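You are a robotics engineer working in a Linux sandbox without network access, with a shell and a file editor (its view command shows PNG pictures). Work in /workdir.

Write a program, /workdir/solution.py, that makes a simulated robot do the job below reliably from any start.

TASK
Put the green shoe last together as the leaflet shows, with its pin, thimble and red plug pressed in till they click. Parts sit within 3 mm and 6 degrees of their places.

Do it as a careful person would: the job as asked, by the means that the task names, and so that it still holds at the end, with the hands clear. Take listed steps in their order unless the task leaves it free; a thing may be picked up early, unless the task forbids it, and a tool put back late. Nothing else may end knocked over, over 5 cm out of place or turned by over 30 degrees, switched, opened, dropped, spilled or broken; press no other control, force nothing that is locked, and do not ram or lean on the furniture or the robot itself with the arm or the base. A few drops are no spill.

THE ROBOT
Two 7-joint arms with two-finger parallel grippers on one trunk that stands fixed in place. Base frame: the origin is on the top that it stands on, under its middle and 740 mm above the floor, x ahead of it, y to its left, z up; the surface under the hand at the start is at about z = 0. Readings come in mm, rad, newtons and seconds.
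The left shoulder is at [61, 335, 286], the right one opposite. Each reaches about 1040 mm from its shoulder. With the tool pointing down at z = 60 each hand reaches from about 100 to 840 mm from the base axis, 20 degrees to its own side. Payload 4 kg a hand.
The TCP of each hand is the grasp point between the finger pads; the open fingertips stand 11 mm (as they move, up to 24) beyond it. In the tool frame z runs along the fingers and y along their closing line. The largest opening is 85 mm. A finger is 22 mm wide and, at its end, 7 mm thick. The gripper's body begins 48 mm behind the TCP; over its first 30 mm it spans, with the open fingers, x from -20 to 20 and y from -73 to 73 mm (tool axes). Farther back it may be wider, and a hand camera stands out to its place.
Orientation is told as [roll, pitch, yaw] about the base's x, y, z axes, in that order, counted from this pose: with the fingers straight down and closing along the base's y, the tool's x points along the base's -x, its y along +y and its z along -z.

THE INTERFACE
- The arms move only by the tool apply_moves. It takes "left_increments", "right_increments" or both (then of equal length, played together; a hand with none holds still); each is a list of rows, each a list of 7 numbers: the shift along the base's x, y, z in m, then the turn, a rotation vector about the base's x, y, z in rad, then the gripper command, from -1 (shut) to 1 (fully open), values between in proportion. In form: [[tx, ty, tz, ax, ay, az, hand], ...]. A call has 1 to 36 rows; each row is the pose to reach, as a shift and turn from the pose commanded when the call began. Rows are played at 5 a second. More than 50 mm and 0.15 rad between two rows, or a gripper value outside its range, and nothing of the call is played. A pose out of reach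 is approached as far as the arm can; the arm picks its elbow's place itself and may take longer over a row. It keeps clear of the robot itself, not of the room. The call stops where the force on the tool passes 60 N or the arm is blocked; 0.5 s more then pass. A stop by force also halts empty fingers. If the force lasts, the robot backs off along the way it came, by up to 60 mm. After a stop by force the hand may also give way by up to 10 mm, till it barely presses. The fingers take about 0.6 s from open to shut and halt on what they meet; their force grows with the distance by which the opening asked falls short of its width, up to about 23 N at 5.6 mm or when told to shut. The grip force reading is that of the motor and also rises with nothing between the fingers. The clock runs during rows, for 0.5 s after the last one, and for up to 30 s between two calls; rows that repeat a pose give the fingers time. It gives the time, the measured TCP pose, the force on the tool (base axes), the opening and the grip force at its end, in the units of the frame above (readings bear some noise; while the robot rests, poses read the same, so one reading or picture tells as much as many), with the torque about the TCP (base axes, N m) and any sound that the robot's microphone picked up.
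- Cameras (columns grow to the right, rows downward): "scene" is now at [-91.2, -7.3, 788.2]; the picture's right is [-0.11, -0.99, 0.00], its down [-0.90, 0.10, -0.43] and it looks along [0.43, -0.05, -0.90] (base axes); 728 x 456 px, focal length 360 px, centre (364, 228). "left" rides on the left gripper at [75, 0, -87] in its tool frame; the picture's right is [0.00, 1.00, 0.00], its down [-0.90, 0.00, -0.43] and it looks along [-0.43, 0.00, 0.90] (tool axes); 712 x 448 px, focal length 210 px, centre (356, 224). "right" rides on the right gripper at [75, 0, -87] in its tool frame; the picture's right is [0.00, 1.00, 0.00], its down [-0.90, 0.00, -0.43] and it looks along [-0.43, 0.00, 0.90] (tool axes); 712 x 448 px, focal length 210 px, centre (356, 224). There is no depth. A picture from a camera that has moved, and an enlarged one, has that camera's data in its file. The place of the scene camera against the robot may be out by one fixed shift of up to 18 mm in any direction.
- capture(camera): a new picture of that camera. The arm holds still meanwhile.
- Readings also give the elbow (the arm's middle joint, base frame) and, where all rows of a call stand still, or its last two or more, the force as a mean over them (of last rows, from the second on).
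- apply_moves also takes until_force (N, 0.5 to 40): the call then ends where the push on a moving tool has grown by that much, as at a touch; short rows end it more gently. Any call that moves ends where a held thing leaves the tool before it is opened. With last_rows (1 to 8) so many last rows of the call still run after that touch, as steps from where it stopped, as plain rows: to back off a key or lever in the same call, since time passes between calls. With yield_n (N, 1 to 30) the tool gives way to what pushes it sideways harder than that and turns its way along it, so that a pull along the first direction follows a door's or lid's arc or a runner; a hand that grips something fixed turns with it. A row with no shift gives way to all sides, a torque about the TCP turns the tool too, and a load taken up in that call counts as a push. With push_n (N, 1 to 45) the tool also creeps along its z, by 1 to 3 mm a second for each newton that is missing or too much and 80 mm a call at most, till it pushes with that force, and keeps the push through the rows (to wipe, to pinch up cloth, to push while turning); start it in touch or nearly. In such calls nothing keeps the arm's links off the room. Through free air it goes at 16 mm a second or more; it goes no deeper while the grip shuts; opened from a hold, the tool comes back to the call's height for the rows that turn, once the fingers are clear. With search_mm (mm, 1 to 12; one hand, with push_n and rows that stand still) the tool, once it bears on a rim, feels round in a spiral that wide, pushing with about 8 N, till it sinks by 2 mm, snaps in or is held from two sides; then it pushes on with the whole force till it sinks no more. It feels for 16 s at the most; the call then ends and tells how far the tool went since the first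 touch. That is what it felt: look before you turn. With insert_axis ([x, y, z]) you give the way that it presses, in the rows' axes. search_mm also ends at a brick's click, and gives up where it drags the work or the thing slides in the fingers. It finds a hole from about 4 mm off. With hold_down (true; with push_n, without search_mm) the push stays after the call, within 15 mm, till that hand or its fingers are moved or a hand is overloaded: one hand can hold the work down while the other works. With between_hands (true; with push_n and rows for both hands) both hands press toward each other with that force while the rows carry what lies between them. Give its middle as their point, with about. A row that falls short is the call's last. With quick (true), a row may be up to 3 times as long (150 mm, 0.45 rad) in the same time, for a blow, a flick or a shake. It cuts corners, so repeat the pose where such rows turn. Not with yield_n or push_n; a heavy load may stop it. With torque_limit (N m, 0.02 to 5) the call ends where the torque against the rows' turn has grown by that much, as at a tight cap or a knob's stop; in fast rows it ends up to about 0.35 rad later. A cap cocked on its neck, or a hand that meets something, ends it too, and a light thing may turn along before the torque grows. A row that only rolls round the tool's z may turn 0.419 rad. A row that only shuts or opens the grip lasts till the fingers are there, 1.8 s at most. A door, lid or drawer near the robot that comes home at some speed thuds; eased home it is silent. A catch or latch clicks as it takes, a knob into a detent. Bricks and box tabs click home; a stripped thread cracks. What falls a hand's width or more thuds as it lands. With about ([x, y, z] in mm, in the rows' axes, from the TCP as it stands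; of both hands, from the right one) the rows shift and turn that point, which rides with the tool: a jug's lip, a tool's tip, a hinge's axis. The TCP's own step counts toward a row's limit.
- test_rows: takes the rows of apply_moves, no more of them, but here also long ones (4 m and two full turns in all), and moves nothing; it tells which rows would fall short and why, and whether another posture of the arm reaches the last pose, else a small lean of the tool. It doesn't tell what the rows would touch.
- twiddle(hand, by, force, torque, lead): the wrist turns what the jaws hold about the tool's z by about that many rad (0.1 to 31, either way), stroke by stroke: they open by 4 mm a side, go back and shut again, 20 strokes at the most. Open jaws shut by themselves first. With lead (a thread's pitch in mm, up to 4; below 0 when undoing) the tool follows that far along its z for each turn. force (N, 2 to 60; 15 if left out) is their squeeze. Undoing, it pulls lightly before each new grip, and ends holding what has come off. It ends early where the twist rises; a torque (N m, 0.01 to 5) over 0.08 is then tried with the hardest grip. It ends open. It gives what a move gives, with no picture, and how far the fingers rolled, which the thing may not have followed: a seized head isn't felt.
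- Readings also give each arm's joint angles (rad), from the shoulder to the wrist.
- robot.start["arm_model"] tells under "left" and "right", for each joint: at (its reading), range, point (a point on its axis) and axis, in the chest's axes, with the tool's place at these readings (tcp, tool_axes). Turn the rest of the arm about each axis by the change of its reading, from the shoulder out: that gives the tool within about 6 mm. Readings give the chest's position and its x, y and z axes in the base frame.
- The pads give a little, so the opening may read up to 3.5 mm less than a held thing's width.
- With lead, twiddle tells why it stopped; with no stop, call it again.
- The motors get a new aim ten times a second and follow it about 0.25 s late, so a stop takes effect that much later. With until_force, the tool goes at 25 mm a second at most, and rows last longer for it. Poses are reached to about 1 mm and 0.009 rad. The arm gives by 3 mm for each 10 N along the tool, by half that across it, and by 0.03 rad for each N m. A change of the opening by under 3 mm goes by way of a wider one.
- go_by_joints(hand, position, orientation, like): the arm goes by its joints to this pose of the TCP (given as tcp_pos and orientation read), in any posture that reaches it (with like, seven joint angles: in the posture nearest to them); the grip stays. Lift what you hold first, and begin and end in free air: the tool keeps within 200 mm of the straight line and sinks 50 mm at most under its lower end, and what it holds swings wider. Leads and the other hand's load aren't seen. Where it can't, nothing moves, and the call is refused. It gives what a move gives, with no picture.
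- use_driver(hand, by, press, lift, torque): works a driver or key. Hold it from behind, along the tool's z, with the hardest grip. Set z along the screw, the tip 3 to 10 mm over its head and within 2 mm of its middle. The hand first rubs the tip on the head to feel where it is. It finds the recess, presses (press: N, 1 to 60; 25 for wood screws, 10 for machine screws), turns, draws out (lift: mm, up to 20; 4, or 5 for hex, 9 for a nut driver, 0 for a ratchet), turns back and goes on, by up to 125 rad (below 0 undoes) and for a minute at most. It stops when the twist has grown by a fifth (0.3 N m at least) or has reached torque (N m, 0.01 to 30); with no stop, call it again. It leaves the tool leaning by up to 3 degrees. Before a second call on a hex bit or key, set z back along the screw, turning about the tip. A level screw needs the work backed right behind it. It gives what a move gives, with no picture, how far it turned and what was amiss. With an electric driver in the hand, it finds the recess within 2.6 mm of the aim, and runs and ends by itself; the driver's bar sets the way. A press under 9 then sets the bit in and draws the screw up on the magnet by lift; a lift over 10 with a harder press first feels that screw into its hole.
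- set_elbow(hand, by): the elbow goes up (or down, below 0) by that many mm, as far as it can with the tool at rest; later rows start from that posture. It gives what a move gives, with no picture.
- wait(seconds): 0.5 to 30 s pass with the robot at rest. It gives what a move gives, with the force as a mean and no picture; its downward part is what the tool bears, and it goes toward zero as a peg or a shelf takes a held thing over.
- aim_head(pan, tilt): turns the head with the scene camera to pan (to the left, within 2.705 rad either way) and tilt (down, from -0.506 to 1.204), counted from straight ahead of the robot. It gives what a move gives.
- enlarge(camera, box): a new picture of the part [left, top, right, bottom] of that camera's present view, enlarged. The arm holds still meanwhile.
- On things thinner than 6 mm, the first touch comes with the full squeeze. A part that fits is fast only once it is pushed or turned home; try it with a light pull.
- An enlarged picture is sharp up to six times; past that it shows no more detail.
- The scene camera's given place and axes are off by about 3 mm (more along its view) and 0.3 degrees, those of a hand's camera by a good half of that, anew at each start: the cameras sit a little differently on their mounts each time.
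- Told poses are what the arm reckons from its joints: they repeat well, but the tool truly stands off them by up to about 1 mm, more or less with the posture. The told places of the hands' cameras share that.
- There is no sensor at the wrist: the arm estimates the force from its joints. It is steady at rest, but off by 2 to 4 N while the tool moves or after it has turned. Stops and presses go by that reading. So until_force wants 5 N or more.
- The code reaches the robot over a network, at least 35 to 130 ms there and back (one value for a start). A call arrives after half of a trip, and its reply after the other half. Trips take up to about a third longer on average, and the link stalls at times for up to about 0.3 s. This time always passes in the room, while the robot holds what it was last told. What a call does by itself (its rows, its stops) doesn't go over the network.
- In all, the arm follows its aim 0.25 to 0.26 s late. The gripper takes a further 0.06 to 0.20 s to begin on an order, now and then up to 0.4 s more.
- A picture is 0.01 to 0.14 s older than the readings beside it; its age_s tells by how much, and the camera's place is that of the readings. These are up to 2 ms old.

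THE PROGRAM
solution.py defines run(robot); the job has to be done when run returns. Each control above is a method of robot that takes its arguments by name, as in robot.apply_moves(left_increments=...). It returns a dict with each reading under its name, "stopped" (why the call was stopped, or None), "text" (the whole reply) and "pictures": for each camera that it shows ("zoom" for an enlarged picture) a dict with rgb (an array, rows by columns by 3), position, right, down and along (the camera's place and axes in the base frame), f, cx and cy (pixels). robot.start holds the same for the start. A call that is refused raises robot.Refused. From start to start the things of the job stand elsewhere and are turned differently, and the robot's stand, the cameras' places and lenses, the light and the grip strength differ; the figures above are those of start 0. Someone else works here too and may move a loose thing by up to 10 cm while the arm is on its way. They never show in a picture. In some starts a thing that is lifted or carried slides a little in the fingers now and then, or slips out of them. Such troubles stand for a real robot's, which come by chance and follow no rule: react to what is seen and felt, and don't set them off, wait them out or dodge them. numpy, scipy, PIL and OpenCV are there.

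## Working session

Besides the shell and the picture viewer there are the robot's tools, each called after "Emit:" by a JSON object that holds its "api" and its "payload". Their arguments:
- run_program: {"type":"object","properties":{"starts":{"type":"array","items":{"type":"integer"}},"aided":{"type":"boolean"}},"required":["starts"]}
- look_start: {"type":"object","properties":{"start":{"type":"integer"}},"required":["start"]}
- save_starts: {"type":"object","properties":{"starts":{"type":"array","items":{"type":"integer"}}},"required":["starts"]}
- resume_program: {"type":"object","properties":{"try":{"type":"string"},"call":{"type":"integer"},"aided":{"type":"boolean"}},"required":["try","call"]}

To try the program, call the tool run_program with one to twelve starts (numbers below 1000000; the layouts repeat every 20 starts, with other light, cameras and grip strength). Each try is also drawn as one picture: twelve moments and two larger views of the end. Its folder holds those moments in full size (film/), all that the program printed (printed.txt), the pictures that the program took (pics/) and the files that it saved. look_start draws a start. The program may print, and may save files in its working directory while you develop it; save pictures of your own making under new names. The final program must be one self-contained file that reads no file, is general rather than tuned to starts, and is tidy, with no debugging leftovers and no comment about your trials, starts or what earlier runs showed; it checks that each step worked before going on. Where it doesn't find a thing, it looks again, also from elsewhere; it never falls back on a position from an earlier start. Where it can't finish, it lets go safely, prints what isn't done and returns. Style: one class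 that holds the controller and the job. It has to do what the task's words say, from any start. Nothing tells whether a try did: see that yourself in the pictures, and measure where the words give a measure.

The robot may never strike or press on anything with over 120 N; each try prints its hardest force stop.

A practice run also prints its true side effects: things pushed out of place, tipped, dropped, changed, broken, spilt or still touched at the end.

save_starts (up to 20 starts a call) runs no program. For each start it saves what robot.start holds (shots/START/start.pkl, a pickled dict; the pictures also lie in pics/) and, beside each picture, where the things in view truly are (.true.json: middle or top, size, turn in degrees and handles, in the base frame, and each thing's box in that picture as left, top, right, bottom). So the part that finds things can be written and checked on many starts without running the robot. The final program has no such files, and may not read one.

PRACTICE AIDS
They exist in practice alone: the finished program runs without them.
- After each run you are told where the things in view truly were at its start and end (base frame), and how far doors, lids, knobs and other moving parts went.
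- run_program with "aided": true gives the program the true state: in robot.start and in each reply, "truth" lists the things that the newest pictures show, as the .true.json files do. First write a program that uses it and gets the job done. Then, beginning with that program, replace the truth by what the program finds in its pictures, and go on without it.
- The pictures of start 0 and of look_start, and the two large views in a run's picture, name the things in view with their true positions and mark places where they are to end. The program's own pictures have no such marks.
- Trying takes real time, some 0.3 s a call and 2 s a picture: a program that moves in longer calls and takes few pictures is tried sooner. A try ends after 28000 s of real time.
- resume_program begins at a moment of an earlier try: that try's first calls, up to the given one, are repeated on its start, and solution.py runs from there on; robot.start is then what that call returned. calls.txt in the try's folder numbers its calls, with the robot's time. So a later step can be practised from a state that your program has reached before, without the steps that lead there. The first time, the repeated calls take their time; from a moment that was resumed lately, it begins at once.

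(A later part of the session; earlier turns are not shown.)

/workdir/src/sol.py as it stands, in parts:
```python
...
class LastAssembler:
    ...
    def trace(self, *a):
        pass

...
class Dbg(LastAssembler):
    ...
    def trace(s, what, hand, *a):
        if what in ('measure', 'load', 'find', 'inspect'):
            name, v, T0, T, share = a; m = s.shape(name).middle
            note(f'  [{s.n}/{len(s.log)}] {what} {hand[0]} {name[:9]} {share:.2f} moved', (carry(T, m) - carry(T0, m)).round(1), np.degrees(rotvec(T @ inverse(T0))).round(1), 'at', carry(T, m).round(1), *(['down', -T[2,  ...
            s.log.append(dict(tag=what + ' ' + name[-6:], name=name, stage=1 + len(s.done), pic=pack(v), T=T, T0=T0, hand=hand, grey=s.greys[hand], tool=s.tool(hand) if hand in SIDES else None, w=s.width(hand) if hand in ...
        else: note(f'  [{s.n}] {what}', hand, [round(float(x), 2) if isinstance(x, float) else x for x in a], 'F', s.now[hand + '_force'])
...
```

Emit:
{"api": "run_program", "payload": {"starts": [60,61,62,63,64,66,67,68], "aided": true}}

```text
start 60: the program ran to its end; ended at 582 s after 459 calls; force stops 0; side effects: none; picture: runs/017_start60/film.png
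truly, at the start (base frame, mm): last forepart middle [231.0, -85.0, 23.0], turned 24.0 degrees; last heel part middle [269.0, 128.0, 39.0], turned 78.0 degrees; instep block middle [89.0, 152.0, 21.0], turned 9.0 degrees; lock pin middle [211.0, 10.0, 17.0], turned 41.0 degrees; steel thimble middle [347.0, -135.0, 16.0], turned -42.0 degrees; size plug middle [335.0, -262.0, 23.0], turned -79.0 degrees; leaflet middle [490.0, 94.0, 133.0], turned -89.0 degrees; parts bin middle [501.0, -425.0, 63.0], turned -94.0 degrees; fittings holder middle [326.0, -260.0, 8.0], turned -54.0 degrees
truly, at the end (base frame, mm): last forepart middle [243.0, -133.0, 23.0], turned -121.0 degrees; last heel part middle [294.0, -40.0, 39.0], turned -121.0 degrees; instep block middle [262.0, -94.0, 57.0], turned -121.0 degrees; lock pin middle [252.0, -105.0, 41.0], turned -45.0 degrees; steel thimble middle [309.0, -20.0, 64.0], turned -15.0 degrees; size plug middle [295.0, -46.0, 74.0], turned 137.0 degrees; parts bin middle [501.0, -425.0, 63.0], turned -94.0 degrees; fittings holder middle [326.0, -260.0, 8.0], turned -54.0 degrees; leaflet middle [490.0, 94.0, 133.0], turned -89.0 degrees
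Trying again: the lock pin is not between the fingers.
Trying again: the steel thimble is not between the fingers.
Trying again: the size plug is not between the fingers.
Trying again: the size plug is not between the fingers.
The shoe last is put together.
DONE 5 t 581.5 calls 459 cpu 92

start 61: the program ran to its end; ended at 707 s after 590 calls; force stops 0; side effects: none; picture: runs/017_start61/film.png
truly, at the start (base frame, mm): last forepart middle [265.0, -20.0, 23.0], turned 54.0 degrees; last heel part middle [446.0, 115.0, 39.0], turned 89.0 degrees; instep block middle [308.0, 247.0, 21.0], turned -56.0 degrees; lock pin middle [429.0, -39.0, 17.0], turned 148.0 degrees; steel thimble middle [263.0, -303.0, 16.0], turned 26.0 degrees; size plug middle [419.0, -348.0, 7.0], turned -76.0 degrees; leaflet middle [603.0, 5.0, 133.0], turned -90.0 degrees; fittings holder middle [376.0, -220.0, 8.0], turned -90.0 degrees; parts bin middle [601.0, -425.0, 63.0], turned -94.0 degrees
truly, at the end (base frame, mm): last forepart middle [264.0, -21.0, 23.0], turned 55.0 degrees; last heel part middle [207.0, -110.0, 39.0], turned 56.0 degrees; instep block middle [241.0, -59.0, 57.0], turned 55.0 degrees; lock pin middle [252.0, -48.0, 41.0], turned 118.0 degrees; steel thimble middle [191.0, -129.0, 64.0], turned 81.0 degrees; size plug middle [206.0, -105.0, 74.0], turned -170.0 degrees; fittings holder middle [376.0, -220.0, 8.0], turned -90.0 degrees; parts bin middle [601.0, -425.0, 63.0], turned -94.0 degrees
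Trying again: the last heel part is not between the fingers.
Trying again: the last heel part is not between the fingers.
Trying again: the lock pin is not between the fingers.
Trying again: the lock pin is not where it was seen.
Trying again: the lock pin was not gripped well.
Trying again: the lock pin is not where it was seen.
Trying again: the lock pin is not where it was seen.
Trying again: the lock pin is not where it was seen.
Trying again: the lock pin is not where it was seen.
Trying again: the lock pin was not gripped well.
Trying again: the lock pin is not where it was seen.
Trying again: the lock pin is not where it was seen.
Trying again: the lock pin is not where it was seen.
Trying again: the steel thimble is not between the fingers.
Trying again: the size plug is not between the fingers.
Trying again: the size plug was not gripped well.
The shoe last is put together.
DONE 5 t 706.5 calls 590 cpu 196

start 62: the program ran to its end; ended at 571 s after 435 calls; force stops 0; side effects: none; picture: runs/017_start62/film.png
truly, at the start (base frame, mm): last forepart middle [177.0, -189.0, 23.0], turned 143.0 degrees; last heel part middle [180.0, -3.0, 39.0], turned 61.0 degrees; instep block middle [403.0, 193.0, 21.0], turned 112.0 degrees; lock pin middle [337.0, -200.0, 17.0], turned 35.0 degrees; steel thimble middle [310.0, -160.0, 16.0], turned 50.0 degrees; size plug middle [424.0, -311.0, 7.0], turned -179.0 degrees; leaflet middle [562.0, -129.0, 133.0], turned -87.0 degrees; fittings holder middle [326.0, -370.0, 8.0], turned -90.0 degrees; parts bin middle [551.0, -575.0, 63.0], turned -94.0 degrees
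truly, at the end (base frame, mm): last forepart middle [335.0, -48.0, 23.0], turned -29.0 degrees; last heel part middle [241.0, -2.0, 39.0], turned -29.0 degrees; instep block middle [295.0, -30.0, 57.0], turned -29.0 degrees; lock pin middle [307.0, -40.0, 41.0], turned -88.0 degrees; steel thimble middle [221.0, 13.0, 64.0], turned -101.0 degrees; size plug middle [247.0, 0.0, 74.0], turned -114.0 degrees; fittings holder middle [326.0, -370.0, 8.0], turned -90.0 degrees; parts bin middle [551.0, -575.0, 63.0], turned -94.0 degrees; leaflet middle [562.0, -129.0, 133.0], turned -87.0 degrees
Trying again: the lock pin is not between the fingers.
Trying again: the steel thimble is not between the fingers.
Trying again: the size plug is not between the fingers.
Trying again: the size plug was not gripped well.
Trying again: the size plug was not gripped well.
The shoe last is put together.
DONE 5 t 570.5 calls 435 cpu 125

start 63: the program ran to its end; ended at 749 s after 573 calls; force stops 0; side effects: none; picture: runs/017_start63/film.png
truly, at the start (base frame, mm): last forepart middle [233.0, -223.0, 23.0], turned -93.0 degrees; last heel part middle [263.0, 22.0, 39.0], turned -17.0 degrees; instep block middle [218.0, 252.0, 21.0], turned 157.0 degrees; lock pin middle [486.0, -267.0, 17.0], turned -1.0 degrees; steel thimble middle [379.0, -48.0, 16.0], turned -129.0 degrees; size plug middle [177.0, -372.0, 7.0], turned -166.0 degrees; leaflet middle [551.0, 2.0, 133.0], turned -90.0 degrees; parts bin middle [551.0, -575.0, 63.0], turned -94.0 degrees; fittings holder middle [326.0, -370.0, 8.0], turned -90.0 degrees
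truly, at the end (base frame, mm): last forepart middle [292.0, -163.0, 23.0], turned -55.0 degrees; last heel part middle [228.0, -80.0, 39.0], turned -54.0 degrees; instep block middle [265.0, -129.0, 57.0], turned -55.0 degrees; lock pin middle [271.0, -143.0, 41.0], turned -129.0 degrees; steel thimble middle [216.0, -58.0, 64.0], turned 163.0 degrees; size plug middle [234.0, -81.0, 74.0], turned -129.0 degrees; fittings holder middle [326.0, -370.0, 8.0], turned -90.0 degrees; parts bin middle [551.0, -575.0, 63.0], turned -94.0 degrees
Trying again: the lock pin is not between the fingers.
Trying again: the steel thimble is not between the fingers.
Trying again: the steel thimble does not lie as it seemed to.
Trying again: the steel thimble does not lie as it seemed to.
Trying again: the steel thimble does not lie as it seemed to.
Trying again: the steel thimble does not go in.
Trying again: the size plug is not between the fingers.
The shoe last is put together.
DONE 5 t 748.9 calls 573 cpu 175

start 64: the program ran to its end; ended at 625 s after 458 calls; force stops 0; side effects: none; picture: runs/017_start64/film.png
truly, at the start (base frame, mm): last forepart middle [210.0, -59.0, 23.0], turned -175.0 degrees; last heel part middle [71.0, 118.0, 39.0], turned 82.0 degrees; instep block middle [188.0, 139.0, 21.0], turned -57.0 degrees; lock pin middle [254.0, -164.0, 17.0], turned -35.0 degrees; steel thimble middle [5.0, -91.0, 16.0], turned -39.0 degrees; size plug middle [88.0, -142.0, 7.0], turned 38.0 degrees; leaflet middle [412.0, -1.0, 133.0], turned -88.0 degrees; parts bin middle [401.0, -475.0, 63.0], turned -94.0 degrees; fittings holder middle [176.0, -270.0, 8.0], turned -90.0 degrees
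truly, at the end (base frame, mm): last forepart middle [144.0, -72.0, 23.0], turned -119.0 degrees; last heel part middle [194.0, 21.0, 39.0], turned -121.0 degrees; instep block middle [163.0, -32.0, 57.0], turned -120.0 degrees; lock pin middle [153.0, -44.0, 41.0], turned 31.0 degrees; steel thimble middle [209.0, 41.0, 64.0], turned -12.0 degrees; size plug middle [195.0, 16.0, 74.0], turned 52.0 degrees; parts bin middle [401.0, -475.0, 63.0], turned -94.0 degrees; fittings holder middle [176.0, -270.0, 8.0], turned -90.0 degrees
Trying again: the lock pin is not between the fingers.
Trying again: the lock pin is not where it was seen.
Trying again: the steel thimble is not between the fingers.
Trying again: the size plug is not between the fingers.
Trying again: the size plug is not between the fingers.
Trying again: the size plug is not between the fingers.
The shoe last is put together.
DONE 5 t 624.6 calls 458 cpu 79

start 66: the program ran to its end; ended at 584 s after 448 calls; force stops 0; side effects: none; picture: runs/017_start66/film.png
truly, at the start (base frame, mm): last forepart middle [325.0, -201.0, 23.0], turned -6.0 degrees; last heel part middle [207.0, 87.0, 39.0], turned -177.0 degrees; instep block middle [234.0, 203.0, 21.0], turned 84.0 degrees; steel thimble middle [236.0, 8.0, 16.0], turned -7.0 degrees; size plug middle [293.0, -14.0, 7.0], turned -135.0 degrees; leaflet middle [523.0, -80.0, 133.0], turned -90.0 degrees; fittings holder middle [276.0, -320.0, 8.0], turned -90.0 degrees; parts bin middle [501.0, -525.0, 63.0], turned -94.0 degrees
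truly, at the end (base frame, mm): last forepart middle [305.0, -139.0, 23.0], turned -31.0 degrees; last heel part middle [213.0, -88.0, 39.0], turned -32.0 degrees; instep block middle [266.0, -120.0, 57.0], turned -31.0 degrees; lock pin middle [277.0, -130.0, 41.0], turned -174.0 degrees; steel thimble middle [194.0, -72.0, 64.0], turned -86.0 degrees; size plug middle [219.0, -86.0, 74.0], turned -171.0 degrees; fittings holder middle [276.0, -320.0, 8.0], turned -90.0 degrees; parts bin middle [501.0, -525.0, 63.0], turned -94.0 degrees; leaflet middle [523.0, -80.0, 133.0], turned -90.0 degrees
Trying again: the lock pin is not between the fingers.
Trying again: the steel thimble is not between the fingers.
Trying again: the size plug is not between the fingers.
Trying again: the size plug is not where it was seen.
The shoe last is put together.
DONE 5 t 584.0 calls 448 cpu 77

start 67: the program ran to its end; ended at 2340 s after 1207 calls; force stops 0; side effects: none; picture: runs/017_start67/film.png
truly, at the start (base frame, mm): last forepart middle [71.0, 178.0, 23.0], turned 82.0 degrees; last heel part middle [201.0, 24.0, 39.0], turned 94.0 degrees; instep block middle [289.0, 367.0, 21.0], turned -96.0 degrees; lock pin middle [72.0, -144.0, 17.0], turned -109.0 degrees; steel thimble middle [40.0, 66.0, 16.0], turned 14.0 degrees; size plug middle [108.0, -57.0, 7.0], turned -87.0 degrees; leaflet middle [370.0, 66.0, 133.0], turned -92.0 degrees
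truly, at the end (base frame, mm): last forepart middle [161.0, -17.0, 23.0], turned -176.0 degrees; last heel part middle [227.0, 68.0, 39.0], turned 159.0 degrees; instep block middle [281.0, -18.0, 39.0], turned 21.0 degrees; lock pin middle [170.0, 28.0, 17.0], turned -121.0 degrees; steel thimble middle [40.0, 66.0, 16.0], turned 14.0 degrees; size plug middle [108.0, -57.0, 7.0], turned -87.0 degrees; parts bin middle [401.0, -375.0, 63.0], turned -94.0 degrees; fittings holder middle [176.0, -170.0, 8.0], turned -90.0 degrees; leaflet middle [376.0, 66.0, 133.0], turned -91.0 degrees
Trying again: the instep block is not between the fingers.
Trying again: the lock pin is not between the fingers.
Trying again: the lock pin cannot be made out in the fingers.
Trying again: the last forepart is not where it was seen.
Trying again: the last forepart cannot be found.
Trying again: the last forepart cannot be found.
Trying again: the last forepart cannot be found.
Trying again: the last forepart cannot be found.
Trying again: the last forepart cannot be found.
Trying again: the last forepart cannot be found.
Trying again: the last forepart cannot be found.
Trying again: the last forepart cannot be found.
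Trying again: the last forepart cannot be found.
Trying again: the last forepart cannot be found.
Trying again: the last forepart cannot be found.
Trying again: the last forepart cannot be found.
Trying again: the last forepart cannot be found.
Not in place: lock pin, steel thimble, size plug.
DONE 2 t 2339.7 calls 1207 cpu 1326

start 68: the program ran to its end; ended at 1566 s after 1218 calls; force stops 0; side effects: sl plug on the floor; picture: runs/017_start68/film.png
truly, at the start (base frame, mm): last forepart middle [327.0, 9.0, 23.0], turned -49.0 degrees; last heel part middle [166.0, 35.0, 39.0], turned 105.0 degrees; instep block middle [197.0, 320.0, 21.0], turned -104.0 degrees; lock pin middle [323.0, -148.0, 17.0], turned -82.0 degrees; steel thimble middle [505.0, -316.0, 16.0], turned 11.0 degrees; size plug middle [554.0, -160.0, 7.0], turned 23.0 degrees; leaflet middle [566.0, 87.0, 133.0], turned -98.0 degrees; fittings holder middle [376.0, -220.0, 8.0], turned -90.0 degrees; parts bin middle [601.0, -425.0, 63.0], turned -94.0 degrees
truly, at the end (base frame, mm): last forepart middle [325.0, 12.0, 23.0], turned -49.0 degrees; last heel part middle [253.0, 89.0, 39.0], turned -49.0 degrees; instep block middle [294.0, 44.0, 57.0], turned -49.0 degrees; lock pin middle [301.0, 30.0, 41.0], turned -170.0 degrees; steel thimble middle [239.0, 109.0, 64.0], turned -38.0 degrees; fittings holder middle [376.0, -220.0, 8.0], turned -90.0 degrees; parts bin middle [601.0, -425.0, 63.0], turned -94.0 degrees
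Trying again: the lock pin is not between the fingers.
Trying again: the lock pin is not between the fingers.
Trying again: the steel thimble is not between the fingers.
Trying again: the size plug is not between the fingers.
Trying again: the size plug cannot be found.
Trying again: the size plug cannot be found.
Trying again: the size plug cannot be found.
Trying again: the size plug cannot be found.
Trying again: the size plug cannot be found.
Trying again: the size plug cannot be found.
Trying again: the size plug cannot be found.
Trying again: the size plug cannot be found.
Trying again: the size plug cannot be found.
Trying again: the size plug cannot be found.
Trying again: the size plug cannot be found.
Trying again: the size plug cannot be found.
Trying again: the size plug cannot be found.
Trying again: the size plug cannot be found.
Trying again: the size plug cannot be found.
Not in place: size plug.
DONE 4 t 1566.5 calls 1218 cpu 470
```

```bash
cd /workdir/runs; awk '/GRASP inst/{f=1} f' 017_start67/trace.txt | cut -c1-185 | head -75
```

```text
[126] t=169.9 GRASP instep block left [290. 390.  25.] w 48.5 tilt 15.0 roll 0.0 twist [-2.84] down [ 0.  0. -1.] cpu 45
  [129/47] measure l instep bl 0.91 moved [-1.3 -2.2 -0. ] [-0.  -0.   0.6] at [289.4 366.6  21. ]
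  [131/48] measure l instep bl 0.88 moved [-0.4  0.2  0. ] [-0. -0. -0.] at [288.9 366.8  21. ]
  [135/49] load l instep bl 0.89 moved [ 0.1  0.  -0.1] [ 0.1 -0.1 -0.5] at [289.3 366.8  20.9]
   width 47.5
   >> 137 apply_moves ['stopped in row 6 (left hand): the held thing left the tool; the commanded pose is now the measured one'] w 0.0 85.3
!! Trying again: the instep block is not between the fingers.
  [146/51] measure s instep bl 0.30 moved [ 0.1 -0.1  0. ] [ 0.  -0.  -0.4] at [185.8 161.6  57. ]
  [147/52] measure s instep bl 0.89 moved [-0.1 -0.2  0.1] [-0.8 -0.1 -0.1] at [252.7 391.9   6. ] down [ 0.4  -0.    0.92]
   ## truth instep block [250.0, 390.0, 6.0] [76.0, 54.0, 42.0] mine [253. 392.   6.]
[147] t=197.6 GRASP instep block left [254. 393.  43.] w 51.5 tilt -23.0 roll 0.0 twist [-0.18] down [ 0.4  -0.    0.92] cpu 60
  [149/53] measure l instep bl 1.00 moved [-3.2 -0.5 -0.1] [0.5 0.1 0.2] at [249.4 391.4   6. ] down [0.4  0.01 0.92]
  [151/54] measure l instep bl 1.00 moved [ 0.1 -0.  -0. ] [-0.1  0.1  0.1] at [249.5 391.4   5.9] down [0.4  0.   0.92]
  [155/55] load l instep bl 0.98 moved [-0.2  0.4 -0. ] [-0.2  0.4  0.3] at [249.6 392.2   5.9]
   width 50.4
  [162/56] load l instep bl 1.00 moved [0.3 0.5 0.3] [-0.4 -0.2  0.1] at [200.2 -59.4  34.6]
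[164] RELEASE instep block w 50.4 tilt -27.0 down [0.46 0.   0.89] at [201. -61.   6.]
   ## truth instep block [199.0, -62.0, 6.0] [76.0, 54.0, 42.0] mine [200. -60.   5.]
[173] t=261.3 GRASP instep block right [194. -46.  38.] w 51.5 tilt -48.0 roll 0.0 twist [0.26] down [ 0.46 -0.    0.89] cpu 83
  [176/58] measure r instep bl 1.00 moved [-0.7 -0.3  1.5] [-3.4 -2.  -0.3] at [199.3 -60.3   6. ] down [0.4  0.   0.92]
  [177/59] measure r last fore 0.00 moved [-0. -0.  0.] [0. 0. 0.] at [177.9 158.7  39.1]
  [179/60] measure r instep bl 1.00 moved [-0.4  1.1  0. ] [-0.  0.  0.] at [198.9 -59.2   6. ] down [0.4  0.   0.92]
  [183/61] load r instep bl 0.99 moved [ 1.9 -2.4  0.2] [-2.1 -1.   0. ] at [200.6 -61.6   6.2]
   width 50.0
  [192/62] load r instep bl 1.00 moved [ 0.  -0.2  0.1] [-3.4  1.2  0.3] at [200.1 -60.2  74.1]
[194] RELEASE instep block w 50.0 tilt 44.0 down [ 0.87 -0.   -0.5 ] at [200. -60.  44.]
  [205/64] measure s instep bl 0.92 moved [0.1 0.1 0. ] [-0.   0.   0.1] at [204.6 -61.9  21. ]
   ## truth instep block [203.0, -63.0, 21.0] [76.0, 54.0, 42.0] mine [205. -62.  21.]
[205] t=335.9 GRASP instep block right [210. -41.  25.] w 48.5 tilt 15.0 roll 0.0 twist [-3.1] down [-0.  0. -1.] cpu 97
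  [208/65] measure r instep bl 0.90 moved [-2.8  0.1 -0. ] [-0.  -0.   0.2] at [201.9 -61.8  21. ]
  [210/66] measure r instep bl 0.89 moved [0.  0.1 0. ] [-0. -0. -0.] at [201.9 -61.7  21. ]
  [214/67] load r instep bl 0.90 moved [-2.  -0.1 -0.2] [ 0.5 -0.3  0.4] at [199.8 -61.8  20.8]
   width 47.5
  [222/68] load r instep bl 0.84 moved [-0.8  0.8 -0.8] [ 0.4  0.4 -0. ] at [180.3 163.1 118.2]
  [223/69] measure r last fore 0.91 moved [0.2 0.2 0. ] [-0.  -0.   0.1] at [178.1 158.9  39.1]
  [224/70] measure r last fore 0.00 moved [0. 0. 0.] [0. 0. 0.] at [178.1 158.9  39.1]
  [228/71] load r instep bl 0.77 moved [ 0.1 -0.3  0.8] [1.  0.5 0.1] at [180.9 161.7  69.7]
  [231/72] load r instep bl 0.76 moved [ 0.   0.5 -0.5] [-1.4 -0.3 -0.4] at [180.8 162.5  60.3]
  [231] slide right ['instep block', (0, 0), True, 1.59, -0.54] F [1.8, -0.9, 0.1]
  [233/73] load r instep bl 0.80 moved [-0.1 -0.2  0.9] [ 0.2 -0.4 -0.1] at [181.4 162.7  57.6]
  [233] slide right ['instep block', (0, 0), True, 1.16, 0.64] F [-1.7, 1.5, 2.0]
[233] RELEASE instep block w 47.5 tilt 15.0 down [ 0.01  0.01 -1.  ] at [181. 163.  58.]
  [238/74] measure r last fore 0.89 moved [-0.1  0.3 -0. ] [-0. -0.  0.] at [178.  159.2  39.1]
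  [239/75] inspect r instep bl 1.00 moved [-0.  -0.   0.2] [-0.   0.   0.1] at [181.1 162.6  57.2]
   ## truth lock pin [72.0, -144.0, 17.0] [13.0, 13.0, 34.0] mine [  74. -144.   17.]
[246] t=396.9 GRASP lock pin left [  72. -144.   52.] w 13 tilt -15.0 roll 0.0 twist [0.92] down [ 0.  0. -1.] cpu 102
  [249/77] measure l lock pin 0.97 moved [-0.6  1.1  0. ] [ 0. -0. -0.] at [  72.9 -143.2   17. ]
  [251/78] measure l lock pin 0.98 moved [ 0.1 -0.3  0. ] [ 0. -0. -0.] at [  73.  -143.5   17. ]
  [255/79] load l lock pin 0.90 moved [-0.1 -0.2 -0.1] [-0.6  0.8  0. ] at [  73.  -143.4   16.8]
   width 13.0
   ## DROP lock pin at [  79. -136.   46.]
!! Trying again: the lock pin is not between the fingers.
  [266/81] measure s lock pin 0.85 moved [ 0.3 -0.2  0. ] [-0. -0.  0.] at [  78.4 -138.3   17. ]
   ## truth lock pin [77.0, -139.0, 17.0] [13.0, 13.0, 34.0] mine [  78. -138.   17.]
[266] t=424.9 GRASP lock pin left [  76. -138.   52.] w 13 tilt -15.0 roll 0.0 twist [0.9] down [-0.  0. -1.] cpu 105
  [269/82] measure l lock pin 0.97 moved [-0.7  0.7  0. ] [ 0. -0.  0.] at [  77.6 -137.7   17. ]
  [271/83] measure l lock pin 0.98 moved [-0.1  0.1  0. ] [ 0. -0.  0.] at [  77.5 -137.5   17. ]
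  [275/84] load l lock pin 0.92 moved [ 0.3  0.1 -0.1] [-0.9  0.8  0. ] at [  77.8 -137.3   16.9]
   width 12.2
  [279/85] load l lock pin 0.87 moved [0.5 0.3 0.3] [0.  0.1 0. ] at [166.8 195.2 121.3]
  [280/86] measure l last fore 0.87 moved [ 0.4 -0.1  0. ] [0.  0.  0.4] at [178.4 159.1  39.1]
  [281/87] measure l last fore 0.79 moved [-0.1  0.1  0. ] [ 0.  -0.  -0.2] at [178.3 159.2  39.1]
  [284/88] load l lock pin 0.91 moved [ 0.2 -0.1 -0.2] [-0.5 -0.4  0. ] at [176.3 177.1  67.8]
  [287/89] load l lock pin 0.91 moved [-0.3 -0.1  0.2] [ 0.   0.2 -0. ] at [176.1 177.3  60.2]
  [287] slide left ['lock pin', (0, 0), True, 0.42, 0.27] F [0.3, -0.9, -0.3]
  [289/90] load l lock pin 0.87 moved [ 0.3 -0.   0.1] [-0.4 -0.7  0. ] at [176.7 177.   48.7]
  [289] slide left ['lock pin', (0, 0), True, 0.54, 2.73] F [-1.1, -0.4, 9.4]
  [291/91] load l lock pin 0.59 moved [-0.2 -0.  -0.4] [ 0.1  0.2 -0. ] at [176.5 176.6  67.8]
!! Trying again: the lock pin cannot be made out in the fingers.
  [296/92] load l lock pin 0.91 moved [0.  0.3 0.1] [ 0.6  0.3 -0. ] at [199.9 -59.8  46.9]
[298] RELEASE lock pin w 12.2 tilt -15.0 down [-0.  0. -1.] at [200. -59.  18.]
   ## truth lock pin [199.0, -61.0, 17.0] [13.0, 13.0, 34.0] mine [200. -60.  17.]
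[307] t=484.3 GRASP lock pin left [199. -58.  52.] w 13 tilt -15.0 roll 0.0 twist [-0.05] down [-0. -0. -1.] cpu 120
  [310/94] measure l lock pin 0.98 moved [0.1 0.6 0. ] [ 0. -0.  0.] at [200.1 -59.4  17. ]
  [312/95] measure l lock pin 0.98 moved [ 0.2 -0.3  0. ] [ 0. -0. -0.] at [200.3 -59.7  17. ]
```

View /workdir/runs/017_start67/film.png

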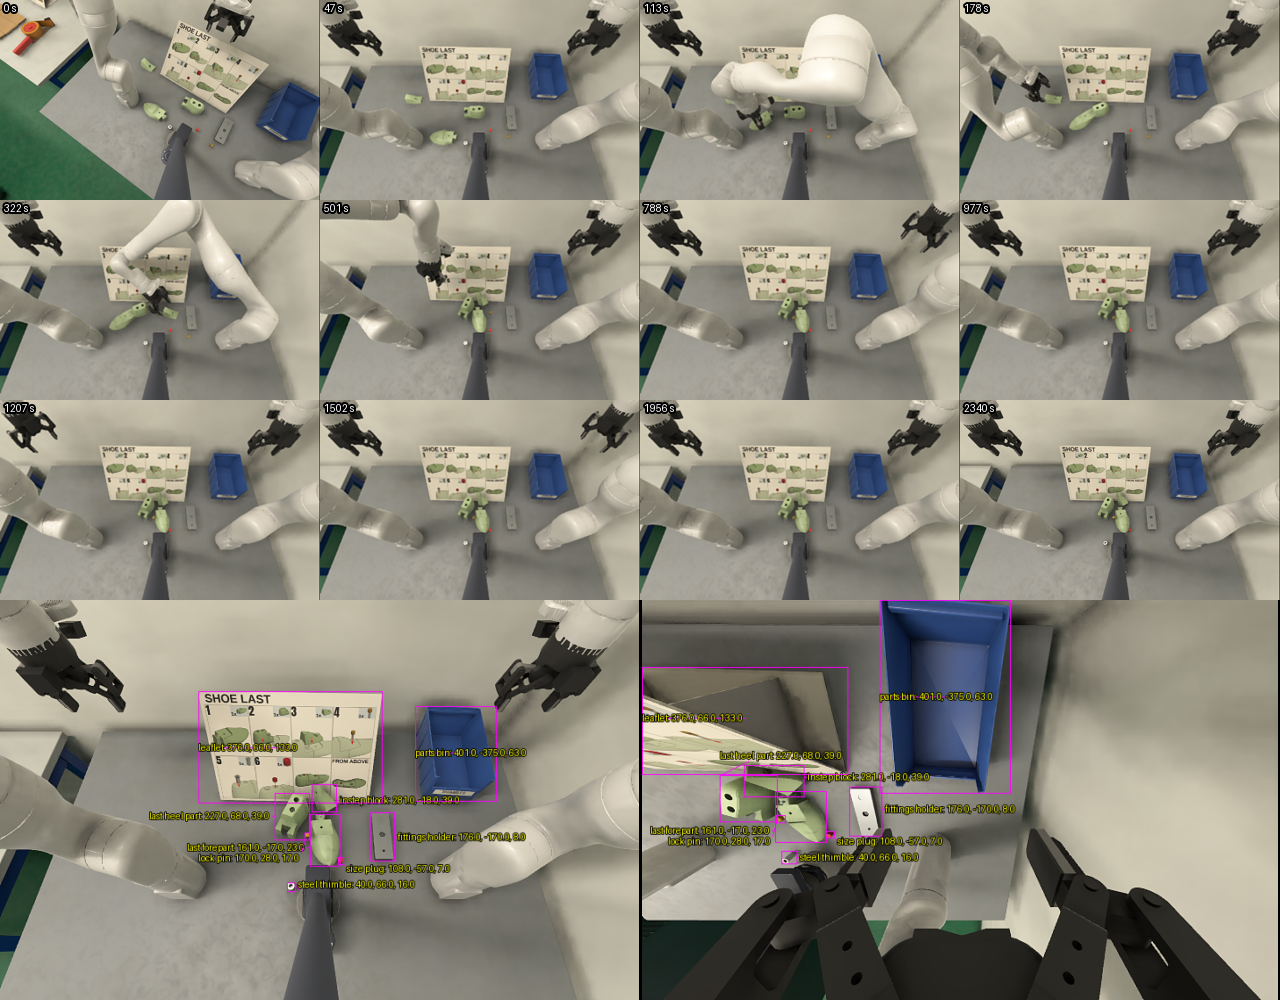

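```bash
cd /workdir/runs; awk '/\[312\/95/{f=1} f' 017_start67/trace.txt | cut -c1-185 | head -14; sed -n 312,326p 017_start67/calls.txt | tr '\n' ';'; cd ../src;  python3 sh.py 017_start67 "[85,86,90,91,92,96,97,98]" 4 440
```

```text
  [312/95] measure l lock pin 0.98 moved [ 0.2 -0.3  0. ] [ 0. -0. -0.] at [200.3 -59.7  17. ]
  [316/96] load l lock pin 0.95 moved [ 0.2  0.5 -0.1] [-0.2  2.1  0. ] at [200.5 -59.2  16.9]
   width 13.3
  [320/97] load l lock pin 0.93 moved [ 0.2  0.1 -0.8] [-0.2 -0.2  0. ] at [166.4 194.5 119.6]
  [321/98] measure l last fore 0.05 moved [ 2.1 -5.8  0. ] [ 0.   0.  -0.4] at [180.4 153.4  39.1]
!! Trying again: the last forepart is not where it was seen.
  [323/99] load l lock pin 0.94 moved [-0.2 -0.3  0.2] [ 0.2  0.2 -0. ] at [170.1  29.2  47. ]
[325] RELEASE lock pin w 13.3 tilt -15.0 down [-0. -0. -1.] at [170.  30.  17.]
  [335/101] measure s last fore 0.44 moved [0.  0.3 0. ] [ 0.1 -0.1  0.2] at [199.9  76.8 120. ] down [ 0.96  0.05 -0.26]
  [341/103] measure l last fore 0.41 moved [-0.3 -1.5  0.7] [1.  1.6 0.2] at [257.2 108.  101.7] down [ 0.71 -0.4  -0.58]
  [342/104] measure l last fore 0.46 moved [-0.9 -2.8 -0.8] [ 0.1  0.9 -0.5] at [238.9  65.4  62. ] down [0.49 0.83 0.27]
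  [353/107] measure l last fore 0.50 moved [ 0.5  0.2 -0.4] [-0.5 -0.3  0. ] at [262.3  56.1  99.4] down [0.93 0.06 0.35]
  [354/108] measure l last fore 0.56 moved [ 0.2  0.  -0.1] [0.1 0.1 0.2] at [245.7  74.7 110.2] down [ 0.85  0.46 -0.26]
  [355/109] measure l last fore 0.49 moved [0.3 1.2 2.7] [ 0.3  0.1 -0.4] at [242.7  68.8 123.2] down [-0.81  0.48  0.34]
312 505.2 s enlarge;313 506.3 s apply_moves;314 508.2 s apply_moves;315 510.1 s apply_moves;316 510.3 s enlarge;317 512.2 s apply_moves;318 513.7 s apply_moves;319 516.4 s apply_moves;320 516.6 s enlarge;321 516.8 s enlarge;322 519.3 s apply_moves;323 519.4 s enlarge;324 521.5 s apply_moves;325 523.0 s apply_moves;326 524.8 s apply_moves;
```

View /tmp/s.png

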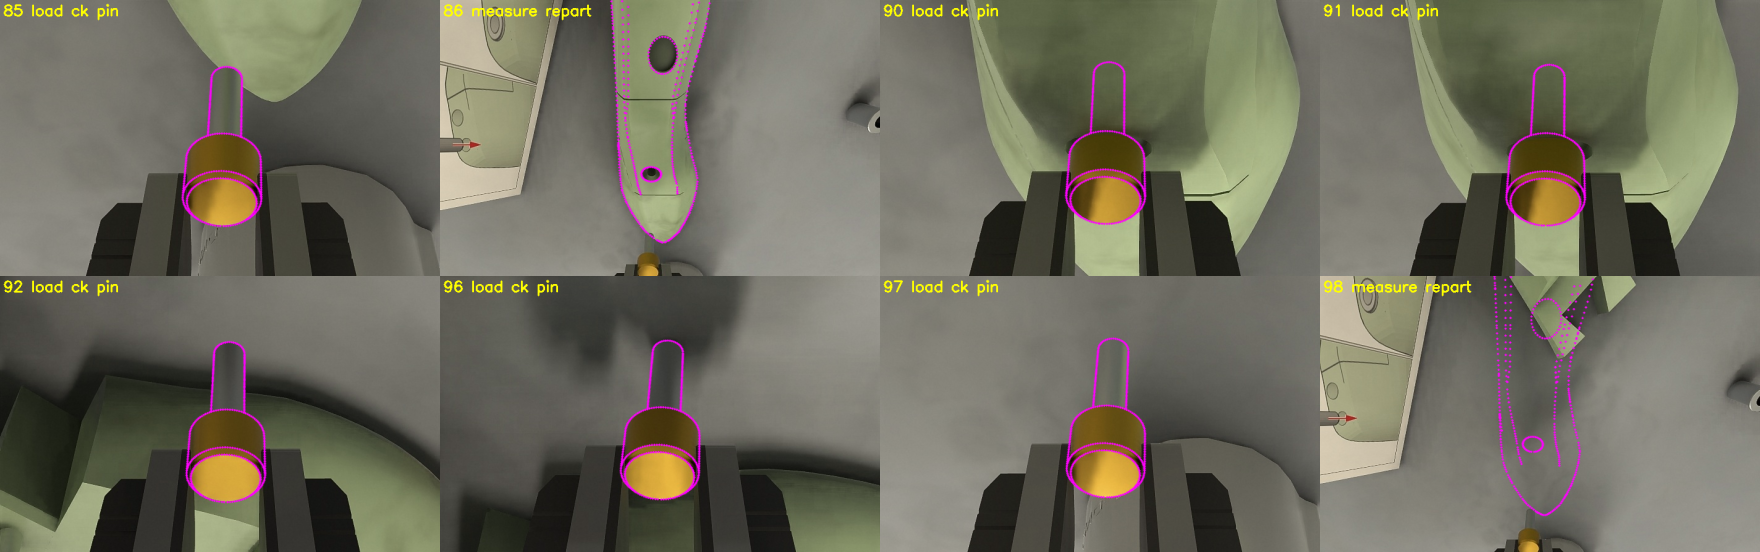

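```bash
cd /workdir/runs; grep -h "slide.*lock pin" -A4 01[67]_*/trace.txt | grep -v "measure\|load\|^--" | awk '/slide/{l=$0} /RELEASE/{r=$0} /inspect/{print substr(l,index(l,"(0")), substr(r,index(r,"tilt")), substr($0,index($0,"moved"),26)}' | head -16; for r in 60 61 62 64 66 68; do echo == $r; grep "DROP\|truth\|GRASP\|DRAG\|RELEASE\|!!\|width" 017_start$r/trace.txt | awk '/DROP/{f=1} f' | grep -v "cannot be found" | sed 's/ twist \[[^]]*\]//; s/ roll [-0-9.]*//; s/ cpu.*//; s/t=[0-9.]* //; s/\.0//g; s/Trying again: the//; s/  */ /g' | cut -c1-110 | head -$([ $r = 61 ] && echo 42 || echo 0); done
```

```text
(0, 0), True, 0.31, 0.53] F [1.4, 2.0, 2.1] tilt -0.0 down [ 0.01  0.01 -1.  ] at [ 270. -132.   52.] moved [ 0.1 -0.1 11.5] [ 0
(0, 0), True, 1.24, 2.3] F [-0.4, 1.1, 7.9] tilt -15.0 down [ 0.04 -0.01 -1.  ] at [159. 168.  48.] moved [-0.1  0.2  8.3] [-0
(0, 0), True, 1.42, 1.16] F [0.0, 0.6, 3.2] tilt -1.0 down [-0.03 -0.03 -1.  ] at [305.  26.  51.] moved [ 0.  -0.2  9. ] [1.
(0, 0), True, 1.26, 0.29] F [-1.4, 0.2, 3.3] tilt -0.0 down [-0.01 -0.04 -1.  ] at [206.  52.  52.] moved [-0.1 -0.2 10.6] [1.
(0, 0), True, 0.55, 0.49] F [-0.5, 2.3, 1.6] tilt -15.0 down [ 0.   -0.01 -1.  ] at [310.  12.  52.] moved [-0.1 -0.1 11.1] [ 0
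(0, 0), True, 0.93, 1.14] F [-0.2, -0.2, 2.1] tilt 0.0 down [-0.01  0.03 -1.  ] at [310. -47.  53.] moved [ 0.1 -0.1 12. ] [ 0
(0, 0), True, 1.08, 0.75] F [-0.6, 1.0, 3.4] tilt 0.0 down [ 0.01  0.03 -1.  ] at [234. -74.  53.] moved [-0.1  0.2 11.5] [-0
(0, 0), True, 1.24, 2.19] F [-0.9, 1.9, 2.5] tilt 45.0 down [-0.01  0.01 -1.  ] at [ 251. -108.   54.] moved [-0.   0.1 14.4] [0.
(0, 0), True, 1.14, 0.65] F [0.3, 0.0, 0.7] tilt -41.0 down [ 0.03 -0.01 -1.  ] at [254. -46.  51.] moved [-0.2 -0.1  9.4] [-0
(0, 0), True, 2.55, 0.33] F [-0.7, 0.3, 3.1] tilt -45.0 down [ 0.1   0.02 -1.  ] at [309. -42.  50.] moved [-0.1 -0.  10.3] [ 0
(0, 0), True, 0.92, 1.01] F [-1.3, 0.1, 1.3] tilt 44.0 down [ 0.03  0.01 -1.  ] at [ 273. -140.   53.] moved [ 0.1 -0.1 13.5] [ 0
(0, 0), True, 2.28, 0.25] F [-0.3, 1.1, 2.1] tilt -44.0 down [ 0.09  0.03 -1.  ] at [152. -44.  52.] moved [-0.2 -0.2 11.7] [ 0
  [238] slide right ['lock pin', (1, 1), True, 0.21, 1.47] F [0.0, 0.0, 2.4] tilt 43.0 down [ 0.  0. -1.] at [ 276. -128.   53.] moved [ 0.   0.  10.1] [-0
== 60
== 61
 ## DROP lock pin at [254. -47. 91.]
!! lock pin is not between the fingers.
 ## truth lock pin [250, -53, 62] [13, 13, 34] mine [242. -62. 81.]
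[190] GRASP lock pin right [228. -52. 110.] w 13 tilt -23 down [ 0.51 05 -0.86]
!! lock pin is not where it was seen.
 ## truth lock pin [250, -53, 62] [13, 13, 34] mine [242. -62. 81.]
[217] GRASP lock pin left [231. -53. 113.] w 13 tilt -1 down [ 0.51 05 -0.86]
[225] RELEASE lock pin w 0 tilt 0 down [-0.5 06 -0.86] at [238. -56. 81.]
!! lock pin was not gripped well.
 ## truth lock pin [250, -53, 62] [13, 13, 34] mine [240. -62. 78.]
[246] GRASP lock pin right [233. -62. 112.] w 13 tilt 11 down [ 0.21 0. -0.98]
!! lock pin is not where it was seen.
 ## truth lock pin [250, -53, 62] [13, 13, 34] mine [249. -57. 77.]
[271] GRASP lock pin right [253. -52. 110.] w 13 tilt -11 down [ 0.2 03 -0.98]
!! lock pin is not where it was seen.
 ## truth lock pin [250, -53, 62] [13, 13, 34] mine [240. -62. 78.]
[293] GRASP lock pin right [233. -62. 112.] w 13 tilt -12 down [ 0.21 0. -0.98]
!! lock pin is not where it was seen.
 ## truth lock pin [250, -53, 62] [13, 13, 34] mine [243. -62. 80.]
[320] GRASP lock pin right [228. -52. 109.] w 13 tilt 28 down [ 0.5 07 -0.86]
!! lock pin is not where it was seen.
 ## truth lock pin [250, -53, 62] [13, 13, 34] mine [251. -53. 71.]
[338] GRASP lock pin right [249. -64. 104.] w 13 tilt -13 down [ 0.55 04 -0.83]
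[345] RELEASE lock pin w 0 tilt -13 down [ 0.51 0.2 -0.84] at [254. -52. 68.]
!! lock pin was not gripped well.
 ## truth lock pin [250, -54, 62] [13, 13, 34] mine [244. -63. 80.]
[366] GRASP lock pin right [229. -54. 109.] w 13 tilt 31 down [ 0.51 07 -0.86]
!! lock pin is not where it was seen.
 ## truth lock pin [250, -54, 62] [13, 13, 34] mine [244. -63. 80.]
[391] GRASP lock pin right [229. -54. 109.] w 13 tilt -31 down [ 0.51 07 -0.86]
!! lock pin is not where it was seen.
 ## truth lock pin [250, -54, 62] [13, 13, 34] mine [244. -63. 80.]
[415] GRASP lock pin right [229. -54. 109.] w 13 tilt 31 down [ 0.51 07 -0.86]
!! lock pin is not where it was seen.
 ## truth lock pin [250, -54, 62] [13, 13, 34] mine [252. -52. 67.]
[432] GRASP lock pin right [254. -58. 96.] w 13 tilt 7 down [ 0.79 -07 -0.6 ]
 width 12.8
[455] RELEASE lock pin w 12.8 tilt -41 down [ 03 -01 -1. ] at [254. -46. 51.]
 ## truth steel thimble [263, -303, 16] [18, 18, 32] mine [ 264. -304. 16.]
[480] GRASP steel thimble right [ 262. -304. 52.] w 18 tilt -15 down [ 0. -0. -1.]
 width 17.6
 ## DROP steel thimble at [ 190. -126. 97.]
== 62
== 64
== 66
== 68
```

```bash
cd /workdir/runs; cat > ../src/tr.sh <<'EOF'
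#!/bin/sh
# tr.sh run from-regex count
grep "DROP\|truth\|GRASP\|DRAG\|RELEASE\|!!\|width\|slide\|>>" /workdir/runs/$1/trace.txt | awk "/$2/{f=1} f" | grep -v "cannot be found\|heard: snap" | sed 's/ twist \[[^]]*\]//; s/ roll [-0-9.]*//; s/ cpu.*//; s/t=[0-9.]* //; s/\.0\b//g; s/Trying again: the//; s/  */ /g; s/ F \[.*//; s/\] \[[0-9, ]*\] mine/] mine/; s/steel \|size \|lock \|last \| part\| block//g' | cut -c1-125 | head -$3
EOF
chmod +x ../src/tr.sh; ../src/tr.sh 017_start60 "DROP size" 16; echo; ../src/tr.sh 017_start61 "DROP size" 9; echo; ../src/tr.sh 017_start62 "DROP size" 14;  echo; ../src/tr.sh 017_start64 "DROP size" 18; echo; ../src/tr.sh 017_start68 "DROP size" 3; echo; ../src/tr.sh 017_start63 "DROP steel" 42 | grep -v slide;  ../src/tr.sh 017_start66 "DROP lock" 22 | cut -c1-100
```

```text
 ## DROP plug at [ 299. -138. 94.]
!! plug is not between the fingers.
 ## truth plug [387, 11, 7] mine [389. 8. 9.]
[340] GRASP plug right [379. 8. 33.] w 14 tilt -2 down [ 0.51 -0.14 -0.85]
 width 16.1
 [362] slide right ['plug', (0, 0), True, 1.66, 1.93]
 [364] slide right ['plug', (0, 0), True, 4.84, 5.94]
 [369] slide right ['plug', (0, 0), True, 1.58, 7.1]
!! plug is not between the fingers.
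 ## truth plug [294, -45, 83] mine [293. -46. 85.]
[390] GRASP plug left [281. -56. 104.] w 14 tilt 48 down [ 1. -0. 0.05]
 width 13.7
[410] RELEASE plug w 13.7 tilt -51 down [ 0. 0. -1.] at [200. 30. 14.]
 ## truth plug [199, 29, 7] mine [200. 30. 6.]
[419] GRASP plug right [200. 30. 31.] w 14 tilt 0 down [-0. -0. -1.]
 width 13.9

 ## DROP plug at [ 206. -102. 88.]
!! plug is not between the fingers.
 ## truth plug [205, -103, 81] mine [208. -95. 87.]
[564] GRASP plug right [ 200. -102. 110.] w 14 tilt 3 down [ 0.52 0.17 -0.84]
[572] RELEASE plug w 0 tilt 1 down [ 0.52 -0.09 -0.85] at [ 205. -101. 85.]
!! plug was not gripped well.
!! The shoe is put together.
!! DONE 5 t 706.5 calls 590

 ## DROP plug at [248. 2. 87.]
!! plug is not between the fingers.
 ## truth plug [245, 3, 82] mine [242. 5. 87.]
[379] GRASP plug left [232. -1. 110.] w 14 tilt -4 down [ 0.55 0.07 -0.83]
[388] RELEASE plug w 0 tilt -8 down [-0.61 -0.13 -0.78] at [241. 2. 87.]
!! plug was not gripped well.
 ## truth plug [247, 2, 81] mine [244. 3. 87.]
[408] GRASP plug left [237. -4. 111.] w 14 tilt -2 down [ 0.51 -0.11 -0.85]
[417] RELEASE plug w 0 tilt -5 down [-0.58 -0.1 -0.81] at [243. 1. 87.]
!! plug was not gripped well.
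!! The shoe is put together.
!! DONE 5 t 570.5 calls 435

 ## DROP plug at [185. 31. 104.]
 >> 353 apply_moves ['heard: thud'] w 0 85.1
!! plug is not between the fingers.
 ## truth plug [-40, 187, 7] mine [-41. 187. 7.]
[366] GRASP plug right [-42. 188. 32.] w 14 tilt 15 down [-0. -0. -1.]
 >> 378 apply_moves ['stopped in row 6 (right hand): the held thing left the tool; the commanded pose is now the measured one
!! plug is not between the fingers.
 ## truth plug [-42, 190, 7] mine [-44. 190. 7.]
[388] GRASP plug right [-46. 190. 32.] w 14 tilt -15 down [-0. 0. -1.]
 width 13.4
 >> 400 apply_moves ['stopped in row 15 (right hand): the held thing left the tool; the commanded pose is now the measured on
!! plug is not between the fingers.
 ## truth plug [136, 56, 7] mine [136. 55. 7.]
[413] GRASP plug right [136. 55. 31.] w 14 tilt 0 down [-0. 0. -1.]
 width 14.1
 [438] slide right ['plug', (0, 0), True, 0.54, 1.8]
 [440] slide right ['plug', (0, 0), True, 0.8, 1.14]
[440] RELEASE plug w 14.1 tilt -0 down [-0. -0.01 -1. ] at [196. 16. 81.]

 ## DROP plug at [265. 80. 98.]
!! plug is not between the fingers.
 >> 390 apply_moves ['heard: thud, thud'] w 85.2 10

 ## DROP thimble at [247. -64. 121.]
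!! thimble is not between the fingers.
 ## truth thimble [248, 41, 8] mine [250. 42. 8.]
[291] GRASP thimble right [243. 42. 29.] w 18 tilt 4 down [ 1. 0.01 -0.07]
 width 17.6
[308] RELEASE thimble w 17.6 tilt 4 down [-1. 0. -0.07] at [320. 61. 7.]
 ## truth thimble [321, 59, 8] mine [323. 60. 11.]
[323] GRASP thimble left [336. 87. 29.] w 18 tilt -30 down [ 0.97 0.02 -0.26]
!! thimble does not lie as it seemed to.
 ## truth thimble [321, 59, 8] mine [323. 60. 11.]
[339] GRASP thimble left [336. 87. 29.] w 18 tilt -30 down [ 0.96 0.02 -0.26]
!! thimble does not lie as it seemed to.
 ## truth thimble [321, 59, 8] mine [323. 60. 11.]
[356] GRASP thimble left [336. 87. 29.] w 18 tilt -30 down [ 0.96 0.02 -0.27]
!! thimble does not lie as it seemed to.
 ## truth thimble [321, 59, 8] mine [320. 59. 8.]
[372] GRASP thimble left [332. 79. 28.] w 18 tilt -41 down [-1. -0. -0.07]
 width 18.1
!! thimble does not go in.
[455] RELEASE thimble w 18.1 tilt 63 down [ 0. -0. -1.] at [380. 180. 15.]
 ## truth thimble [379, 175, 16] mine [383. 174. 16.]
[468] GRASP thimble right [383. 174. 50.] w 18 tilt -0 down [ 0. -0. -1.]
 width 17.6
[491] RELEASE thimble w 17.6 tilt -1 down [ 0.02 0. -1. ] at [217. -56. 69.]
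 ## truth plug [177, -372, 7] mine [ 176. -371. 7.]
[511] GRASP plug right [ 180. -373. 32.] w 14 tilt -30 down [-0. 0. -1.]
 width 14
 ## DROP pin at [ 279. -129. 91.]
!! pin is not between the fingers.
 ## truth pin [410, -251, 5] mine [ 410. -249. 6.]
[174] GRASP pin right [ 397. -235. 30.] w 13 tilt -32 down [ 0.98 -0.01 -0.21]
 width 12.9
 [196] slide right ['pin', (0, 0), True, 0.9, 6.54]
 [201] slide right ['pin', (0, 0), True, 2.14, 7.13]
 [206] slide right ['pin', (0.9, 0), True, 1.72, 6.61]
 [211] slide right ['pin', (-0.9, 0), True, 1.64, 7.28]
 [216] slide right ['pin', (0, 0.8), True, 2.86, 7.43]
 [221] slide right ['pin', (0, -0.8), True, 0.94, 6.62]
 [226] slide right ['pin', (1.7, 0), True, 1.73, 6.27]
 [231] slide right ['pin', (-1.7, 0), True, 1.76, 5.77]
 [236] slide right ['pin', (1, 1), True, 0.43, -0.32]
 [238] slide right ['pin', (1, 1), True, 0.21, 1.47]
[238] RELEASE pin w 12.9 tilt 43 down [ 0. 0. -1.] at [ 276. -128. 53.]
 ## truth thimble [236, 8, 16] mine [237. 9. 16.]
[260] GRASP thimble right [237. 9. 50.] w 18 tilt 0 down [ 0. -0. -1.]
 width 17.6
 ## DROP thimble at [182. -90. 121.]
!! thimble is not between the fingers.
 ## truth thimble [116, -242, 8] mine [ 116. -240. 8.]
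```

```bash
cd /workdir/src; awk '/DROP size/{f=1} f' ../runs/017_start60/trace.txt | grep "size plug" | head -11 | cut -c1-150; awk '/DROP size/{f=1} f' ../runs/017_start62/trace.txt | grep "size plug" | head -12 | cut -c1-150
```

```text
   ## DROP size plug at [ 299. -138.   94.]
!! Trying again: the size plug is not between the fingers.
  [328/103] inspect r size plug 0.72 moved [ 0.1  0.2 -0.7] [-0.8  0.4  0. ] at [291.4 -47.7  73.3]
  [334/105] measure s size plug 0.63 moved [ 0.9 -0.8  0. ] [-0. -0. -0.] at [387.7   9.1   6.5]
  [335/106] measure s size plug 0.47 moved [-1.5 -1.   0.1] [ 1.1 -0.3  3.3] at [387.1   8.5   7.3] down [ 1.   -0.   -0.05]
  [336/107] measure s size plug 0.55 moved [-0.4  1.5 -0. ] [-0.2  0.2 -2.2] at [387.   10.3   7.1] down [ 1.   -0.   -0.01]
  [337/108] measure s size plug 0.55 moved [-0.4  1.1  0. ] [ 0.2 -0.1 -2.1] at [387.1   9.9   7.1] down [1.   0.   0.02]
  [338/109] measure s size plug 0.70 moved [ 0.8 -1.3 -0. ] [2.2 0.1 1.4] at [389.    8.8   8.7] down [ 0.5   0.16 -0.85]
  [339/110] measure s size plug 0.76 moved [ 1.4 -2.   0. ] [-2.5 -1.3 -1.6] at [389.3   8.5   8.7] down [ 0.51 -0.14 -0.85]
  [340/111] measure s size plug 0.71 moved [ 0.9 -1.  -0. ] [2.2 1.7 1.5] at [388.8   9.2   8.9] down [ 0.56 -0.01  0.83]
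   ## truth size plug [387.0, 11.0, 7.0] [14.0, 14.0, 13.0] mine [389.   8.   9.]
   ## DROP size plug at [248.   2.  87.]
!! Trying again: the size plug is not between the fingers.
  [365/122] inspect r size plug 0.45 moved [-0.1  0.1  2.7] [-0.2 -0.1 -0. ] at [245.8   4.3  76.7]
  [372/124] measure s size plug 0.50 moved [-1.5 -2.9 -0. ] [-0. -0. -0.] at [238.9   1.9  84.5]
  [373/125] measure s size plug 0.47 moved [-0.3 -1.7  0. ] [-0. -0. -0.] at [239.4   2.4  84.5]
  [374/126] measure s size plug 0.43 moved [ 0.9 -0.5 -0.1] [0.  0.  0.7] at [241.5   5.2  84.9] down [ 1.   -0.   -0.01]
  [375/127] measure s size plug 0.41 moved [ 1.4  0.1 -0.1] [0.3 0.2 2.2] at [243.8   4.9  84.9] down [ 1.    0.   -0.02]
  [376/128] measure s size plug 0.46 moved [0.4 0.1 0.1] [1.  0.5 2.7] at [242.9   4.6  85. ] down [ 1.  0. -0.]
  [377/129] measure s size plug 0.64 moved [-1.4 -2.4 -0. ] [1.2 0.  0.7] at [240.6   1.6  86.8] down [ 0.49  0.1  -0.87]
  [378/130] measure s size plug 0.84 moved [-0.1 -0.1  0. ] [ 6.7 -0.8  3.7] at [241.6   4.6  86.8] down [ 0.55  0.07 -0.83]
  [379/131] measure s size plug 0.78 moved [-0.2  0.1 -0. ] [7.5 1.3 5.2] at [241.7   4.7  86.9] down [ 0.54 -0.23  0.81]
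   ## truth size plug [245.0, 3.0, 82.0] [14.0, 14.0, 13.0] mine [242.   5.  87.]
```

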